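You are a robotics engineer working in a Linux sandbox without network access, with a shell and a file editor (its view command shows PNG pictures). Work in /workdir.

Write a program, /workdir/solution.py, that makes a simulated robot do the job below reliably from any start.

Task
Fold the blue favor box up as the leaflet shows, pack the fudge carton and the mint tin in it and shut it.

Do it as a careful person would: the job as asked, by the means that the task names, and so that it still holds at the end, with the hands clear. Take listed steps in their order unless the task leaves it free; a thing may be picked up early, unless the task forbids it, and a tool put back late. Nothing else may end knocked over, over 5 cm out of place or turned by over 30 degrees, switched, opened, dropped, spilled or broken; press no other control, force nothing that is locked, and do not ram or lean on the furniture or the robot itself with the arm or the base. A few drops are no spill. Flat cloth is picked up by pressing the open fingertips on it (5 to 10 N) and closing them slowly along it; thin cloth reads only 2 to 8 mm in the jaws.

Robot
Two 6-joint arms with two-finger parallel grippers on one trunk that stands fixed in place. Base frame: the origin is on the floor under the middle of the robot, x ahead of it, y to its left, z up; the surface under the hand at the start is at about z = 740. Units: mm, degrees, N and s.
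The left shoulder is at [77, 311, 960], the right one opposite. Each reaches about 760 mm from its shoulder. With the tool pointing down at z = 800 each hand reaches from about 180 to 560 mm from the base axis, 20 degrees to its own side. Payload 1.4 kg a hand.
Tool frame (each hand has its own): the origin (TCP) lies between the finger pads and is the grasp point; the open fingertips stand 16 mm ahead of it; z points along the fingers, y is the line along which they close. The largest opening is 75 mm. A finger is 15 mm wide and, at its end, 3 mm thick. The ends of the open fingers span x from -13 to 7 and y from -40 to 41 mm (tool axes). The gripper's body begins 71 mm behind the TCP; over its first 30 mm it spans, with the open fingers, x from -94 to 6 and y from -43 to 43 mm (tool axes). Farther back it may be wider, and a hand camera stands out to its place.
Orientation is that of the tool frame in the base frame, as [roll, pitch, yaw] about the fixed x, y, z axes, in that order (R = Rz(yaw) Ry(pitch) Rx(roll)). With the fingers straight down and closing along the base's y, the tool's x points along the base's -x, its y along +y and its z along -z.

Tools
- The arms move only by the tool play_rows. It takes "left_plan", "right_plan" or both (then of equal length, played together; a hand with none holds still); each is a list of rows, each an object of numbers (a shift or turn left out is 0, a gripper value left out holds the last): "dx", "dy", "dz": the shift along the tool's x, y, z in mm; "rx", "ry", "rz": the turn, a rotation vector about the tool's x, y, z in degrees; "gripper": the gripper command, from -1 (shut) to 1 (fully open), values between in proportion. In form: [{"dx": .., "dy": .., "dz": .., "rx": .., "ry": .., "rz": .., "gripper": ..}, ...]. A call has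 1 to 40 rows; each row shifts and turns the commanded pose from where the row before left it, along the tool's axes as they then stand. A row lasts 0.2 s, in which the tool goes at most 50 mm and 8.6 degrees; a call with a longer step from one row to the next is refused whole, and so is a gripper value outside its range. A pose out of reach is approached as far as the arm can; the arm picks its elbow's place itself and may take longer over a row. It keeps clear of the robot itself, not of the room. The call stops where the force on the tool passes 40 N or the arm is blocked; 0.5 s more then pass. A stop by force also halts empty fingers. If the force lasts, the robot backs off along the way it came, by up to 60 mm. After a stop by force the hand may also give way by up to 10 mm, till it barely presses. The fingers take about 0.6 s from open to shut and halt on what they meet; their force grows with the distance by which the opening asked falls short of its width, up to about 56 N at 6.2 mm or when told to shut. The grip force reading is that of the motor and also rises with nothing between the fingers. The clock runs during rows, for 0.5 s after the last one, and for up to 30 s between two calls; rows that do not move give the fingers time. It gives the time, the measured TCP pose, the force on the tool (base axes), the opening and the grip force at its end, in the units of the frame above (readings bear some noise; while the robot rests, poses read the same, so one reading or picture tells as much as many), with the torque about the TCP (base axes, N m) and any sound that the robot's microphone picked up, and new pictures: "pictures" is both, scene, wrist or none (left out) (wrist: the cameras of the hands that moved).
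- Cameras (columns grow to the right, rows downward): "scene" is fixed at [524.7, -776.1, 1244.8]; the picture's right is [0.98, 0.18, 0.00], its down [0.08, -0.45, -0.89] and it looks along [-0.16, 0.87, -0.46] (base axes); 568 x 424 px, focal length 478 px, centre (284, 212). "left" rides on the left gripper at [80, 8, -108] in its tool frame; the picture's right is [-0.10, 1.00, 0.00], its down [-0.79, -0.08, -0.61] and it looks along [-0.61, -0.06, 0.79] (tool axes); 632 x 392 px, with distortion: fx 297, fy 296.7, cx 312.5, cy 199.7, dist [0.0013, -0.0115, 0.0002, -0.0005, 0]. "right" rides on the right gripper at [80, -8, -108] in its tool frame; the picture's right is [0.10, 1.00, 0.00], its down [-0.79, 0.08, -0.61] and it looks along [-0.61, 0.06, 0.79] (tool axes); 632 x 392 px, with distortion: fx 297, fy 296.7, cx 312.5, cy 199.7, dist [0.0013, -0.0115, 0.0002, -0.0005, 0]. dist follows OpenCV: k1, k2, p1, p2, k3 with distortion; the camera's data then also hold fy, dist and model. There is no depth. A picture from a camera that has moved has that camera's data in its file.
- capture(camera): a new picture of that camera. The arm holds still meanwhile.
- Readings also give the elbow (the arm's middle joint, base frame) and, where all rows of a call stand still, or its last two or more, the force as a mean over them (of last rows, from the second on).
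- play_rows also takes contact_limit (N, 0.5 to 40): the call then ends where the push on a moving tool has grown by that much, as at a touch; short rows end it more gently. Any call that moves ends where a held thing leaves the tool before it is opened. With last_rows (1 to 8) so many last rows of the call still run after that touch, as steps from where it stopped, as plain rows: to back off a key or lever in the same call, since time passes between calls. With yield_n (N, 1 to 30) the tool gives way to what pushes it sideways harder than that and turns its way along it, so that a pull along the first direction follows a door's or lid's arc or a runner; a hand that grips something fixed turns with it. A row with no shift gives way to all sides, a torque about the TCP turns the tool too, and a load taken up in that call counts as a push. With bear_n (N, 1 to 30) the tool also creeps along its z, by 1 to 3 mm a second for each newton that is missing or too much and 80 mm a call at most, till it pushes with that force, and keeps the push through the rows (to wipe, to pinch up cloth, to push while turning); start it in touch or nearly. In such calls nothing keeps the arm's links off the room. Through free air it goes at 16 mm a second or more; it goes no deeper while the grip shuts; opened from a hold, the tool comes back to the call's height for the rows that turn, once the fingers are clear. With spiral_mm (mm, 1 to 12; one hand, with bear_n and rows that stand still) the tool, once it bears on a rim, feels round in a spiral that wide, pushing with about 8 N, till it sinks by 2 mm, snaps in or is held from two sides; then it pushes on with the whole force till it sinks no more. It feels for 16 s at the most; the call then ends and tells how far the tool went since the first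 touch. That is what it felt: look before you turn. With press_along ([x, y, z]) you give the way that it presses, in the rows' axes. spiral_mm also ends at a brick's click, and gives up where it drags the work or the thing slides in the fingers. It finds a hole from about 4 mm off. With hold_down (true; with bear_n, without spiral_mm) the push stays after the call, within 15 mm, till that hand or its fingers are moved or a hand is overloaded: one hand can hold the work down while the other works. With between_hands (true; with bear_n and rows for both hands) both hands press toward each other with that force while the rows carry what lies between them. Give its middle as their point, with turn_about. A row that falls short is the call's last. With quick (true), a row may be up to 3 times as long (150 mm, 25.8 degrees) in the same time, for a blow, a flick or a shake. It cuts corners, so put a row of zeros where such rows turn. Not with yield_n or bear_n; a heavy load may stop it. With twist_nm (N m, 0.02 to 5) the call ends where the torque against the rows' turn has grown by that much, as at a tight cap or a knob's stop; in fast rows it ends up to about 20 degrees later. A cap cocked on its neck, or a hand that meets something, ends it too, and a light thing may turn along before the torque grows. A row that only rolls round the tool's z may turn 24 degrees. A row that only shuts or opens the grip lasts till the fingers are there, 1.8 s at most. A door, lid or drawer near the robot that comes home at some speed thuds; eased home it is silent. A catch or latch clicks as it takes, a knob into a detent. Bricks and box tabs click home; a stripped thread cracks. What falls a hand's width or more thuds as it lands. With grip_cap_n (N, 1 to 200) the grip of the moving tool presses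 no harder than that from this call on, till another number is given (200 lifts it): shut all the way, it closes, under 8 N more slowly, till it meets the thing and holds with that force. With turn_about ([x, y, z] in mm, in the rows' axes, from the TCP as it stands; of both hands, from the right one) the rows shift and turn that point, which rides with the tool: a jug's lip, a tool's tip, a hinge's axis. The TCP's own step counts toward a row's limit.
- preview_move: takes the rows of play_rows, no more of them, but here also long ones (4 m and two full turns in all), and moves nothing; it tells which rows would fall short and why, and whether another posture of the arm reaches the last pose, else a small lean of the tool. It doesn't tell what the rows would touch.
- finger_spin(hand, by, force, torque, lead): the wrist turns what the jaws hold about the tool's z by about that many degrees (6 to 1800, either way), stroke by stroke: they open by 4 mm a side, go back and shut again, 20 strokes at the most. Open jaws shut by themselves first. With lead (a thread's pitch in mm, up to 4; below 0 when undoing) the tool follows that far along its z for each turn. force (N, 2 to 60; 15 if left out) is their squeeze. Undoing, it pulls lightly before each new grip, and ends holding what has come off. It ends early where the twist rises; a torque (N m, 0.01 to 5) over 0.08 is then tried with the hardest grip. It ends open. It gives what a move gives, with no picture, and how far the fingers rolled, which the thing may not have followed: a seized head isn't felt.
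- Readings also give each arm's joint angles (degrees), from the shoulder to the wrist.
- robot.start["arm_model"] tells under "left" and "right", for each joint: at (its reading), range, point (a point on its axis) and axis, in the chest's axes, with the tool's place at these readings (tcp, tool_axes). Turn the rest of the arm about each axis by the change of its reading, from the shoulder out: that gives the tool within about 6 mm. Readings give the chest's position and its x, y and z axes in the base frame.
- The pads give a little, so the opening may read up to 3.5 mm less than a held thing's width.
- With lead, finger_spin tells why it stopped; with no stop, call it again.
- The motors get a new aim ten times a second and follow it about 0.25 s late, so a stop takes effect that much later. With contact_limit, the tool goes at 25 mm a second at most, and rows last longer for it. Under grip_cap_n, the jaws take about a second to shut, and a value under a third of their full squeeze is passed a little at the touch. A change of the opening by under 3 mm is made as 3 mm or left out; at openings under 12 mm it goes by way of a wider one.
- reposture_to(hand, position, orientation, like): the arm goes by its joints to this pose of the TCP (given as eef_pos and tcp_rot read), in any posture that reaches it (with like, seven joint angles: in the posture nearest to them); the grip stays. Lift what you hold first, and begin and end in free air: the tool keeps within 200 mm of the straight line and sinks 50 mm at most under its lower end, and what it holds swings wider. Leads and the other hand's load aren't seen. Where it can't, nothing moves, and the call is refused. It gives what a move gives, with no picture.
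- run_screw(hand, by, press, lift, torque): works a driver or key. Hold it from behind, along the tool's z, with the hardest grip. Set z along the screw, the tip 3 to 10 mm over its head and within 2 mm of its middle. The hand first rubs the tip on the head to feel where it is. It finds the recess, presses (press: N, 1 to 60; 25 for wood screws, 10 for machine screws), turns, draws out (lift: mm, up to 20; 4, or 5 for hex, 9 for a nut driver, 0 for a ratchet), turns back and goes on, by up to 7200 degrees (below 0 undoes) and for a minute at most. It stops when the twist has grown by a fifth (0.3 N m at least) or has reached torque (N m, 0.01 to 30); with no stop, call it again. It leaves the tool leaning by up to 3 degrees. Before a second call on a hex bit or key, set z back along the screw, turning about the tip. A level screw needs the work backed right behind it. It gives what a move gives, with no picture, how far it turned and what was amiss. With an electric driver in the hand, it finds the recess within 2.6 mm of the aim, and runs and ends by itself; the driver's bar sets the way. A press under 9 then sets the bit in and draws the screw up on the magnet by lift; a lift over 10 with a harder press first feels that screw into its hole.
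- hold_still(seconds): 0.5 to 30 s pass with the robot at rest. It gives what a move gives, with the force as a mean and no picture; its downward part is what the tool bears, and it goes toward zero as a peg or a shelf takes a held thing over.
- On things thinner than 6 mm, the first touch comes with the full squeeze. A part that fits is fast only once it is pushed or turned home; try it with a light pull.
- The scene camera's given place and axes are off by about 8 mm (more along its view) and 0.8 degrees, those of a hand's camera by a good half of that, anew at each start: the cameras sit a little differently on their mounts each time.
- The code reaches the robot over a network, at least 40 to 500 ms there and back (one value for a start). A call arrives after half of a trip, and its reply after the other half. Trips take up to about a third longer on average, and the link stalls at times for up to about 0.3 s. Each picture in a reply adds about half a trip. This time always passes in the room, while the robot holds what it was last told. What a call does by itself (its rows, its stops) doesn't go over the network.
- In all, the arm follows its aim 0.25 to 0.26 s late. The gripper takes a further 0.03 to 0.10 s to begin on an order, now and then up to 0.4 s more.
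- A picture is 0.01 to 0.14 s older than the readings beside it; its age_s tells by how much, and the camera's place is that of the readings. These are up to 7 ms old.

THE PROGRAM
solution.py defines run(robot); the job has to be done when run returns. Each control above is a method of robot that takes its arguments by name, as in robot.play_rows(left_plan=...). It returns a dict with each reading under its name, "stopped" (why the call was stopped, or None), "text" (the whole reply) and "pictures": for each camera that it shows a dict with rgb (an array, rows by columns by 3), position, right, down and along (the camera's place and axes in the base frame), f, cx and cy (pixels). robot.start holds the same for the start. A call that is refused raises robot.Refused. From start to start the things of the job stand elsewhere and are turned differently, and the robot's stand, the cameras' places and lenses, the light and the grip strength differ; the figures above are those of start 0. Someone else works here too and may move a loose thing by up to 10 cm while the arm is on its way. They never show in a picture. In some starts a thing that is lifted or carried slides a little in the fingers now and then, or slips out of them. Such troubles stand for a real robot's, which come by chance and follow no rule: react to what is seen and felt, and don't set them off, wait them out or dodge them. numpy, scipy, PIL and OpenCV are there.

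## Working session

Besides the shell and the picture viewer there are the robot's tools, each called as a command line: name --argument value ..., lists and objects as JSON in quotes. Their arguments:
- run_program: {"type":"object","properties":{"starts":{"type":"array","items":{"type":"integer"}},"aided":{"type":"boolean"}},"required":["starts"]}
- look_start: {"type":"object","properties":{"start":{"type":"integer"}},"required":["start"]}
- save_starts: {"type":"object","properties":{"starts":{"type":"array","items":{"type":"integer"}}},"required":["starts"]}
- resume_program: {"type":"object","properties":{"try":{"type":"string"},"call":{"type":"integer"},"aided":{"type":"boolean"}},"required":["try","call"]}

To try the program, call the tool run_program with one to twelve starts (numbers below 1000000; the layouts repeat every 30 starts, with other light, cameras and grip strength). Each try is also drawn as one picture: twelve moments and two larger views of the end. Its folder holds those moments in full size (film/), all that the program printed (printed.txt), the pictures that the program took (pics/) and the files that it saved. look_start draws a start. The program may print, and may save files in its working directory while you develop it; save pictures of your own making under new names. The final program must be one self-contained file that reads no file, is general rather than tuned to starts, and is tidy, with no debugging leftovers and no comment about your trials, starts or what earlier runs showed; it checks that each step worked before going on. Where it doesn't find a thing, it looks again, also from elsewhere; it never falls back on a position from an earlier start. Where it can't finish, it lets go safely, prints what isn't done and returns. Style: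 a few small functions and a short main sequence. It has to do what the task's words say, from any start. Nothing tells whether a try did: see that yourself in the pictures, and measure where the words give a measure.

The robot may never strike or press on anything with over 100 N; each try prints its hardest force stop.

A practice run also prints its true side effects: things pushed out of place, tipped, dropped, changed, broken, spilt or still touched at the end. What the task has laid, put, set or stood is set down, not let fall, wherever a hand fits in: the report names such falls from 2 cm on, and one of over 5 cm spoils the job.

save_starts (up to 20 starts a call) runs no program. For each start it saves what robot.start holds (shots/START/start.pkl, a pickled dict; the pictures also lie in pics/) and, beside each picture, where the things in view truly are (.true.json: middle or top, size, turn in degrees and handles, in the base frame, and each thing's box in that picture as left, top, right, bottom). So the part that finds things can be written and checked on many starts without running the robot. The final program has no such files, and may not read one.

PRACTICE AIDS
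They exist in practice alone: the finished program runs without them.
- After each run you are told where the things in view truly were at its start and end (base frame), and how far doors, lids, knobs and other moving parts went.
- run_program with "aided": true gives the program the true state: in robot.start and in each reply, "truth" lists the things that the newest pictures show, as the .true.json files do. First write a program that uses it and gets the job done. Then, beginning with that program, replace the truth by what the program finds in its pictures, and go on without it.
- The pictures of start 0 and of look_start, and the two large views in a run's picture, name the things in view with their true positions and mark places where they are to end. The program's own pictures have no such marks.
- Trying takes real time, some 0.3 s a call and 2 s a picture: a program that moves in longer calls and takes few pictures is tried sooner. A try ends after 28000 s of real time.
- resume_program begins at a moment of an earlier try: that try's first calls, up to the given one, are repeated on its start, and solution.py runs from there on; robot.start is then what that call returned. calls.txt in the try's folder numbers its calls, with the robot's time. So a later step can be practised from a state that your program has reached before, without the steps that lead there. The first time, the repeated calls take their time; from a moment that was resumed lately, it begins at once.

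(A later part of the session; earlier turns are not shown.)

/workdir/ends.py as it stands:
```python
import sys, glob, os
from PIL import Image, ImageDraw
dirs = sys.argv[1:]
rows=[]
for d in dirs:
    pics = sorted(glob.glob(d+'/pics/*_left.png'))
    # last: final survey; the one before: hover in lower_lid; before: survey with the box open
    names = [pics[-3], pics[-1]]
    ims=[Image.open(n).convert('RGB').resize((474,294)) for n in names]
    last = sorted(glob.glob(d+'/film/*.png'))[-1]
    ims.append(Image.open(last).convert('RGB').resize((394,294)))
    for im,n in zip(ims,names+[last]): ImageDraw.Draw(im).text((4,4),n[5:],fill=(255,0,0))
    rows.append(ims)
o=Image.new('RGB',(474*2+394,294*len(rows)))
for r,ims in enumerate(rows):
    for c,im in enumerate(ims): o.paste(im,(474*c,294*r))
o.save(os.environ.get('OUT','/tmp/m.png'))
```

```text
truly, at the end (base frame, mm): blue favor box wall top middle [365.0, 101.0, 793.0], turned to 84.9 degrees (shut 90.0, open 0.0); blue favor box front wall middle [365.0, 104.0, 767.0], turned to 89.5 degrees (shut 90.0, open 0.0); blue favor box inner wall middle [366.0, 97.0, 768.0], turned to 94.6 degrees (shut 90.0, open 0.0); blue favor box lid flap middle [366.0, 93.0, 769.0], turned to 85.6 degrees (shut 90.0, open 0.0); blue favor box back wall middle [378.0, -20.0, 767.0], turned to 87.6 degrees (shut 90.0, open 0.0); blue favor box lid middle [372.0, 36.0, 791.0], turned to 93.8 degrees (shut 90.0, open 0.0); blue favor box left side middle [457.0, 52.0, 767.0], turned to 91.2 degrees (shut 90.0, open 0.0); blue favor box right lid wing middle [291.0, 29.0, 772.0], turned to 92.6 degrees (shut 90.0, open 0.0); blue favor box right side middle [286.0, 33.0, 767.0], turned to 90.7 degrees (shut 90.0, open 0.0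)
truly, parts that move: blue favor box left side turns from 90 (shut) to 0 (open) degrees: -0 at the start, -0 to 157.6 on the way, 91.2 at the end; blue favor box left front ear turns from 90 (shut) to 0 (open) degrees: -0 at the start, -64.2 to 149.4 on the way, 89.6 at the end; blue favor box left back ear turns from 90 (shut) to 0 (open) degrees: 0 at the start, -67.9 to 147.9 on the way, 89.5 at the end; blue favor box left lid wing turns from 90 (shut) to 0 (open) degrees: 0 at the start, 0 to 156.8 on the way, 92.8 at the end; blue favor box lid turns from 90 (shut) to 0 (open) degrees: -0 at the start, -0.1 to 93.9 on the way, 93.8 at the end; blue favor box lid flap turns from 90 (shut) to 0 (open) degrees: 0 at the start, 0 to 113.5 on the way, 85.6 at the end; blue favor box back wall turns from 90 (shut) to 0 (open) degrees: -0 at the start, -3.6 to 90.5 on the way, 87.6 at the end; blue favor box right lid wing turns from 90 (shut) to 0 (open) degrees: 0 at the start, 0 to 156.1 on the way, 92.6 at the end
The box is folded, packed and shut.

start 507: the program ran to its end; ended at 1342 s after 584 calls; force stops 0; side effects: none; picture: runs/153_start507/film.png
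truly, at the start (base frame, mm): blue favor box middle [508.0, -181.0, 741.0], turned -14.0 degrees; fudge carton middle [382.0, 238.0, 749.0], turned 67.0 degrees; blue favor box inside top [509.0, -179.0, 743.0], turned -14.0 degrees; mint tin middle [406.0, -452.0, 749.0], turned 121.0 degrees; blue favor box left lid wing middle [451.0, 10.0, 741.0], turned to 0.0 degrees (shut 90.0, open 0.0); blue favor box left back ear middle [420.0, -70.0, 741.0], turned to 0.0 degrees (shut 90.0, open 0.0); blue favor box left front ear middle [379.0, -239.0, 741.0], turned to -0.0 degrees (shut 90.0, open 0.0); blue favor box left side middle [399.0, -154.0, 741.0], turned to -0.0 degrees (shut 90.0, open 0.0); blue favor box wall top middle [481.0, -293.0, 741.0], turned to -0.0 degrees (shut 90.0, open 0.0); blue favor box inner wall middle [474.0, -321.0, 741.0], turned to -0.0 degrees (shut 90.0, open 0.0); blue favor box front wall middle [487.0, -265.0, 741.0], turned to -0.0 degrees (shut 90.0, open 0.0); blue favor box lid middle [548.0, -16.0, 741.0], turned to -0.0 degrees (shut 90.0, open 0.0); blue favor box back wall middle [529.0, -96.0, 741.0], turned to -0.0 degrees (shut 90.0, open 0.0); blue favor box lid flap middle [567.0, 59.0, 741.0], turned to 0.0 degrees (shut 90.0, open 0.0); blue favor box right front ear middle [596.0, -292.0, 741.0], turned to -0.0 degrees (shut 90.0, open 0.0); blue favor box right side middle [617.0, -207.0, 741.0], turned to -0.0 degrees (shut 90.0, open 0.0)
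truly, at the end (base frame, mm): blue favor box wall top middle [355.0, 101.0, 793.0], turned to 87.0 degrees (shut 90.0, open 0.0); blue favor box front wall middle [354.0, 105.0, 767.0], turned to 89.4 degrees (shut 90.0, open 0.0); blue favor box inner wall middle [355.0, 98.0, 768.0], turned to 92.2 degrees (shut 90.0, open 0.0); blue favor box lid flap middle [356.0, 93.0, 768.0], turned to 85.7 degrees (shut 90.0, open 0.0); blue favor box back wall middle [366.0, -19.0, 767.0], turned to 87.6 degrees (shut 90.0, open 0.0); blue favor box lid middle [361.0, 36.0, 791.0], turned to 94.0 degrees (shut 90.0, open 0.0); blue favor box left side middle [446.0, 51.0, 767.0], turned to 90.2 degrees (shut 90.0, open 0.0); blue favor box right lid wing middle [280.0, 31.0, 772.0], turned to 92.8 degrees (shut 90.0, open 0.0); blue favor box right side middle [274.0, 35.0, 767.0], turned to 89.5 degrees (shut 90.0, open 0.0)
truly, parts that move: blue favor box left lid wing turns from 90 (shut) to 0 (open) degrees: 0 at the start, 0 to 158.8 on the way, 93.7 at the end; blue favor box left back ear turns from 90 (shut) to 0 (open) degrees: 0 at the start, -66.3 to 148.2 on the way, 89.5 at the end; blue favor box left front ear turns from 90 (shut) to 0 (open) degrees: -0 at the start, -63 to 149.4 on the way, 89.6 at the end; blue favor box left side turns from 90 (shut) to 0 (open) degrees: -0 at the start, -0 to 157.2 on the way, 90.2 at the end; blue favor box wall top turns from 90 (shut) to 0 (open) degrees: -0 at the start, -0 to 98.5 on the way, 87 at the end; blue favor box inner wall turns from 90 (shut) to 0 (open) degrees: -0 at the start, -0.8 to 111.7 on the way, 92.2 at the end; blue favor box front wall turns from 90 (shut) to 0 (open) degrees: -0 at the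 start, -0 to 90.6 on the way, 89.4 at the end; blue favor box lid turns from 90 (shut) to 0 (open) degrees: -0 at the start, -0.1 to 94 on the way, 94 at the end
The box is folded, packed and shut.

start 508: the program ran to its end; ended at 1430 s after 703 calls; force stops 0; side effects: none; picture: runs/153_start508/film.png
truly, at the start (base frame, mm): blue favor box middle [442.0, 2.0, 741.0], turned 127.0 degrees; fudge carton middle [284.0, 235.0, 749.0], turned 10.0 degrees; blue favor box inside top [441.0, 1.0, 743.0], turned 127.0 degrees; mint tin middle [287.0, -307.0, 749.0], turned 6.0 degrees; blue favor box lid flap middle [246.0, -147.0, 741.0], turned to 0.0 degrees (shut 90.0, open 0.0); blue favor box lid middle [307.0, -101.0, 741.0], turned to -0.0 degrees (shut 90.0, open 0.0); blue favor box left lid wing middle [366.0, -182.0, 741.0], turned to 0.0 degrees (shut 90.0, open 0.0); blue favor box back wall middle [373.0, -51.0, 741.0], turned to -0.0 degrees (shut 90.0, open 0.0); blue favor box left back ear middle [441.0, -140.0, 741.0], turned to 0.0 degrees (shut 90.0, open 0.0); blue favor box right lid wing middle [244.0, -22.0, 741.0], turned to 0.0 degrees (shut 90.0, open 0.0); blue favor box right side middle [374.0, 91.0, 741.0], turned to -0.0 degrees (shut 90.0, open 0.0); blue favor box right back ear middle [305.0, 39.0, 741.0], turned to 0.0 degrees (shut 90.0, open 0.0); blue favor box right front ear middle [444.0, 144.0, 741.0], turned to -0.0 degrees (shut 90.0, open 0.0); blue favor box left side middle [510.0, -87.0, 741.0], turned to -0.0 degrees (shut 90.0, open 0.0); blue favor box front wall middle [512.0, 55.0, 741.0], turned to -0.0 degrees (shut 90.0, open 0.0); blue favor box wall top middle [535.0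, 72.0, 741.0], turned to -0.0 degrees (shut 90.0, open 0.0)
truly, at the end (base frame, mm): blue favor box middle [371.0, 34.0, 741.0], turned -172.0 degrees; blue favor box wall top middle [363.0, 92.0, 793.0], turned to 85.8 degrees (shut 90.0, open 0.0); blue favor box front wall middle [363.0, 95.0, 767.0], turned to 89.5 degrees (shut 90.0, open 0.0); blue favor box back wall middle [379.0, -28.0, 767.0], turned to 87.7 degrees (shut 90.0, open 0.0); blue favor box inner wall middle [364.0, 88.0, 768.0], turned to 93.4 degrees (shut 90.0, open 0.0); blue favor box lid middle [372.0, 27.0, 789.0], turned to 95.6 degrees (shut 90.0, open 0.0); blue favor box left side middle [456.0, 45.0, 767.0], turned to 91.1 degrees (shut 90.0, open 0.0); blue favor box left lid wing middle [452.0, 39.0, 770.0], turned to 90.9 degrees (shut 90.0, open 0.0); blue favor box right lid wing middle [290.0, 17.0, 770.0], turned to 90.5 degrees (shut 90.0, open 0.0); blue favor box right side middle [285.0, 22.0, 767.0], turned to 90.2 degrees (shut 90.0, open 0.0); leaflet middle [770.0, -30.0, 873.0], turned -94.0 degrees
truly, parts that move: blue favor box lid flap turns from 90 (shut) to 0 (open) degrees: 0 at the start, 0 to 97.8 on the way, 84 at the end; blue favor box lid turns from 90 (shut) to 0 (open) degrees: -0 at the start, -0.1 to 95.6 on the way, 95.6 at the end; blue favor box left lid wing turns from 90 (shut) to 0 (open) degrees: 0 at the start, 0 to 154.5 on the way, 90.9 at the end; blue favor box back wall turns from 90 (shut) to 0 (open) degrees: -0 at the start, -4.1 to 90.5 on the way, 87.7 at the end; blue favor box left back ear turns from 90 (shut) to 0 (open) degrees: 0 at the start, -41.8 to 147.2 on the way, 89.5 at the end; blue favor box right lid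 wing turns from 90 (shut) to 0 (open) degrees: 0 at the start, 0 to 154.3 on the way, 90.5 at the end; blue favor box right side turns from 90 (shut) to 0 (open) degrees: -0 at the start, -0 to 147.5 on the way, 90.2 at the end; blue favor box right back ear turns from 90 (shut) to 0 (open) degrees: 0 at the start, -30.8 to 146.9 on the way, 89.5 at the end
Trouble while trying to fold the left side: the panel slipped off the finger
Trouble while trying to fold the front wall, wall top, inner wall: the panel slipped off the finger
Trouble while trying to fold the left lid wing: the panel slipped off the finger
Trouble while trying to fold the right lid wing: the panel slipped off the finger
Trouble while trying to fold the lid flap: the panel slipped off the finger
The box is folded, packed and shut.

start 509: the program ran to its end; ended at 1403 s after 615 calls; force stops 0; side effects: none; picture: runs/153_start509/film.png
truly, at the start (base frame, mm): blue favor box middle [418.0, 151.0, 741.0], turned -99.0 degrees; fudge carton middle [553.0, 345.0, 749.0], turned 145.0 degrees; blue favor box inside top [420.0, 150.0, 743.0], turned -99.0 degrees; mint tin middle [524.0, -52.0, 749.0], turned -172.0 degrees; blue favor box left front ear middle [349.0, 275.0, 741.0], turned to -0.0 degrees (shut 90.0, open 0.0); blue favor box left side middle [435.0, 262.0, 741.0], turned to -0.0 degrees (shut 90.0, open 0.0); blue favor box inner wall middle [275.0, 172.0, 741.0], turned to -0.0 degrees (shut 90.0, open 0.0); red plug middle [490.0, -795.0, 747.0], turned -90.0 degrees; blue favor box wall top middle [304.0, 168.0, 741.0], turned to -0.0 degrees (shut 90.0, open 0.0); blue favor box front wall middle [332.0, 164.0, 741.0], turned to -0.0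 degrees (shut 90.0, open 0.0)
truly, at the end (base frame, mm): blue favor box wall top middle [352.0, 105.0, 793.0], turned to 83.8 degrees (shut 90.0, open 0.0); blue favor box front wall middle [352.0, 108.0, 767.0], turned to 89.5 degrees (shut 90.0, open 0.0); blue favor box lid flap middle [353.0, 97.0, 772.0], turned to 87.3 degrees (shut 90.0, open 0.0); blue favor box inner wall middle [353.0, 101.0, 768.0], turned to 95.4 degrees (shut 90.0, open 0.0); blue favor box back wall middle [367.0, -15.0, 767.0], turned to 87.5 degrees (shut 90.0, open 0.0); blue favor box lid middle [360.0, 40.0, 793.0], turned to 92.3 degrees (shut 90.0, open 0.0); blue favor box left side middle [445.0, 58.0, 767.0], turned to 90.7 degrees (shut 90.0, open 0.0); blue favor box right lid wing middle [280.0, 32.0, 774.0], turned to 93.2 degrees (shut 90.0, open 0.0); blue favor box right side middle [273.0, 36.0, 767.0], turned to 89.3 degrees (shut 90.0, open 0.0)
truly, parts that move: blue favor box left front ear turns from 90 (shut) to 0 (open) degrees: -0 at the start, -37.2 to 150.1 on the way, 89.6 at the end; blue favor box left side turns from 90 (shut) to 0 (open) degrees: -0 at the start, -0 to 149 on the way, 90.7 at the end; blue favor box inner wall turns from 90 (shut) to 0 (open) degrees: -0 at the start, -0 to 110.9 on the way, 95.4 at the end; blue favor box wall top turns from 90 (shut) to 0 (open) degrees: -0 at the start, -0 to 98.5 on the way, 83.8 at the end; blue favor box front wall turns from 90 (shut) to 0 (open) degrees: -0 at the start, -0 to 90.5 on the way, 89.5 at the end; blue favor box right side turns from 90 (shut) to 0 (open) degrees: -0 at the start, -0 to 156.9 on the way, 89.3 at the end; blue favor box right front ear turns from 90 (shut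) to 0 (open) degrees: -0 at the start, -63.4 to 150.7 on the way, 89.6 at the end; blue favor box back wall turns from 90 (shut) to 0 (open) degrees: -0 at the start, -3.9 to 90.5 on the way, 87.5 at the end
The box is folded, packed and shut.

start 510: the program ran to its end; ended at 1264 s after 598 calls; force stops 0; side effects: none; picture: runs/153_start510/film.png
truly, at the start (base frame, mm): blue favor box middle [403.0, -22.0, 741.0], turned 106.0 degrees; fudge carton middle [449.0, 230.0, 749.0], turned -125.0 degrees; blue favor box inside top [401.0, -22.0, 743.0], turned 106.0 degrees; mint tin middle [407.0, -253.0, 749.0], turned -165.0 degrees; blue favor box left back ear middle [349.0, -153.0, 741.0], turned to 0.0 degrees (shut 90.0, open 0.0); blue favor box left side middle [433.0, -130.0, 741.0], turned to -0.0 degrees (shut 90.0, open 0.0); blue favor box left lid wing middle [264.0, -165.0, 741.0], turned to 0.0 degrees (shut 90.0, open 0.0); blue favor box back wall middle [319.0, -45.0, 741.0], turned to -0.0 degrees (shut 90.0, open 0.0); blue favor box lid middle [240.0, -67.0, 741.0], turned to -0.0 degrees (shut 90.0, open 0.0); blue favor box left front ear middle [517.0, -106.0, 741.0], turned to -0.0 degrees (shut 90.0, open 0.0); blue favor box lid flap middle [165.0, -88.0, 741.0], turned to -0.0 degrees (shut 90.0, open 0.0); blue favor box front wall middle [487.0, 1.0, 741.0], turned to -0.0 degrees (shut 90.0, open 0.0); blue favor box wall top middle [515.0, 9.0, 741.0], turned to -0.0 degrees (shut 90.0, open 0.0); blue favor box right back ear middle [289.0, 63.0, 741.0], turned to 0.0 degrees (shut 90.0, open 0.0); blue favor box right lid wing middle [210.0, 29.0, 741.0], turned to 0.0 degrees (shut 90.0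, open 0.0); blue favor box right side middle [373.0, 86.0, 741.0], turned to -0.0 degrees (shut 90.0, open 0.0)
truly, at the end (base frame, mm): blue favor box wall top middle [358.0, 102.0, 793.0], turned to 84.5 degrees (shut 90.0, open 0.0); blue favor box front wall middle [358.0, 105.0, 767.0], turned to 89.5 degrees (shut 90.0, open 0.0); blue favor box inner wall middle [359.0, 98.0, 768.0], turned to 94.7 degrees (shut 90.0, open 0.0); blue favor box lid flap middle [359.0, 94.0, 766.0], turned to 84.9 degrees (shut 90.0, open 0.0); blue favor box back wall middle [376.0, -18.0, 767.0], turned to 87.7 degrees (shut 90.0, open 0.0); blue favor box lid middle [368.0, 37.0, 790.0], turned to 94.8 degrees (shut 90.0, open 0.0); blue favor box left lid wing middle [448.0, 51.0, 771.0], turned to 91.0 degrees (shut 90.0, open 0.0); blue favor box left side middle [452.0, 57.0, 767.0], turned to 89.7 degrees (shut 90.0, open 0.0); blue favor box right lid wing middle [287.0, 27.0, 771.0], turned to 92.0 degrees (shut 90.0, open 0.0); blue favor box right side middle [281.0, 31.0, 767.0], turned to 89.7 degrees (shut 90.0, open 0.0); leaflet middle [789.0, 63.0, 873.0], turned -73.0 degrees
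truly, parts that move: blue favor box left back ear turns from 90 (shut) to 0 (open) degrees: 0 at the start, -33 to 137.3 on the way, 89.5 at the end; blue favor box left side turns from 90 (shut) to 0 (open) degrees: -0 at the start, -0 to 148 on the way, 89.7 at the end; blue favor box left lid wing turns from 90 (shut) to 0 (open) degrees: 0 at the start, 0 to 155.1 on the way, 91 at the end; blue favor box back wall turns from 90 (shut) to 0 (open) degrees: -0 at the start, -7.5 to 90.5 on the way, 87.7 at the end; blue favor box lid turns from 90 (shut) to 0 (open) degrees: -0 at the start, -0.1 to 94.8 on the way, 94.8 at the end; blue favor box left front ear turns from 90 (shut) to 0 (open) degrees: -0 at the start, -33.1 to 149.4 on the way, 89.6 at the end; blue favor box lid flap turns from 90 (shut) to 0 (open) degrees: -0 at the start, -0 to 94.5 on the way, 84.9 at the end; blue favor box front wall turns from 90 (shut) to 0 (open) degrees: -0 at the start, -0.1 to 90.5 on the way, 89.5 at the end
The box is folded, packed and shut.

start 511: the program ran to its end; ended at 1281 s after 603 calls; force stops 0; side effects: none; picture: runs/153_start511/film.png
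truly, at the start (base frame, mm): blue favor box middle [307.0, 9.0, 741.0], turned 163.0 degrees; fudge carton middle [498.0, 347.0, 749.0], turned 131.0 degrees; blue favor box inside top [306.0, 8.0, 743.0], turned 163.0 degrees; mint tin middle [530.0, -217.0, 749.0], turned -54.0 degrees; blue favor box lid flap middle [235.0, -227.0, 741.0], turned to -0.0 degrees (shut 90.0, open 0.0); blue favor box left lid wing middle [353.0, -184.0, 741.0], turned to 0.0 degrees (shut 90.0, open 0.0); blue favor box lid middle [258.0, -153.0, 741.0], turned to 0.0 degrees (shut 90.0, open 0.0); blue favor box inner wall middle [349.0, 148.0, 741.0], turned to -0.0 degrees (shut 90.0, open 0.0); blue favor box right front ear middle [225.0, 126.0, 741.0], turned to -0.0 degrees (shut 90.0, open 0.0); blue favor box wall top middle [340.0, 121.0, 741.0], turned to -0.0 degrees (shut 90.0, open 0.0); blue favor box left back ear middle [389.0, -106.0, 741.0], turned to 0.0 degrees (shut 90.0, open 0.0); red plug middle [390.0, -795.0, 747.0], turned -90.0 degrees; blue favor box back wall middle [282.0, -74.0, 741.0], turned to -0.0 degrees (shut 90.0, open 0.0); blue favor box front wall middle [332.0, 93.0, 741.0], turned to -0.0 degrees (shut 90.0, open 0.0)
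truly, at the end (base frame, mm): blue favor box middle [366.0, 50.0, 741.0], turned -172.0 degrees; blue favor box wall top middle [358.0, 108.0, 793.0], turned to 82.9 degrees (shut 90.0, open 0.0); blue favor box front wall middle [357.0, 111.0, 767.0], turned to 89.5 degrees (shut 90.0, open 0.0); blue favor box inner wall middle [358.0, 104.0, 768.0], turned to 96.4 degrees (shut 90.0, open 0.0); blue favor box lid flap middle [359.0, 100.0, 769.0], turned to 85.9 degrees (shut 90.0, open 0.0); blue favor box back wall middle [375.0, -12.0, 767.0], turned to 87.6 degrees (shut 90.0, open 0.0); blue favor box lid middle [367.0, 43.0, 791.0], turned to 93.7 degrees (shut 90.0, open 0.0); blue favor box left lid wing middle [448.0, 57.0, 772.0], turned to 91.3 degrees (shut 90.0, open 0.0); blue favor box left side middle [452.0, 63.0, 767.0], turned to 90.5 degrees (shut 90.0, open 0.0); blue favor box right lid wing middle [286.0, 34.0, 773.0], turned to 91.0 degrees (shut 90.0, open 0.0); blue favor box right side middle [281.0, 38.0, 767.0], turned to 89.5 degrees (shut 90.0, open 0.0); leaflet middle [727.0, 158.0, 873.0], turned -80.0 degrees
truly, parts that move: blue favor box lid flap turns from 90 (shut) to 0 (open) degrees: -0 at the start, -0 to 107.3 on the way, 85.9 at the end; blue favor box left lid wing turns from 90 (shut) to 0 (open) degrees: 0 at the start, 0 to 154.2 on the way, 91.3 at the end; blue favor box lid turns from 90 (shut) to 0 (open) degrees: 0 at the start, -0.1 to 93.7 on the way, 93.7 at the end; blue favor box inner wall turns from 90 (shut) to 0 (open) degrees: -0 at the start, -0 to 111.8 on the way, 96.4 at the end; blue favor box right front ear turns from 90 (shut) to 0 (open) degrees: -0 at the start, -32.9 to 150.6 on the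 way, 89.6 at the end; blue favor box wall top turns from 90 (shut) to 0 (open) degrees: -0 at the start, -0 to 97.7 on the way, 82.9 at the end; blue favor box left back ear turns from 90 (shut) to 0 (open) degrees: 0 at the start, -29.4 to 145.2 on the way, 89.5 at the end; blue favor box back wall turns from 90 (shut) to 0 (open) degrees: -0 at the start, -2.9 to 90.5 on the way, 87.6 at the end
The box is folded, packed and shut.
```

```bash
cd /workdir && OUT=/tmp/e1.png python3 ends.py runs/153_start500 runs/153_start501 runs/153_start502 runs/153_start503 && OUT=/tmp/e2.png python3 ends.py runs/153_start504 runs/153_start505 runs/153_start506 runs/153_start507 && OUT=/tmp/e3.png python3 ends.py runs/153_start508 runs/153_start509 runs/153_start510 runs/153_start511; for s in 500 501 502 503 504 505 506 507 508 509 510 511; do echo "== $s"; cat runs/153_start$s/printed.txt; done; ls runs/153_start500
```

```text
== 500
The box is folded, packed and shut.
== 501
The box is folded, packed and shut.
== 502
The box is folded, packed and shut.
== 503
The box is folded, packed and shut.
== 504
Trouble while trying to fold the right side: the panel slipped off the finger
The box is folded, packed and shut.
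== 505
The box is folded, packed and shut.
== 506
The box is folded, packed and shut.
== 507
The box is folded, packed and shut.
== 508
Trouble while trying to fold the left side: the panel slipped off the finger
Trouble while trying to fold the front wall, wall top, inner wall: the panel slipped off the finger
Trouble while trying to fold the left lid wing: the panel slipped off the finger
Trouble while trying to fold the right lid wing: the panel slipped off the finger
Trouble while trying to fold the lid flap: the panel slipped off the finger
The box is folded, packed and shut.
== 509
The box is folded, packed and shut.
== 510
The box is folded, packed and shut.
== 511
The box is folded, packed and shut.
calls.txt
film
film.png
pics
printed.txt
solution.py
```

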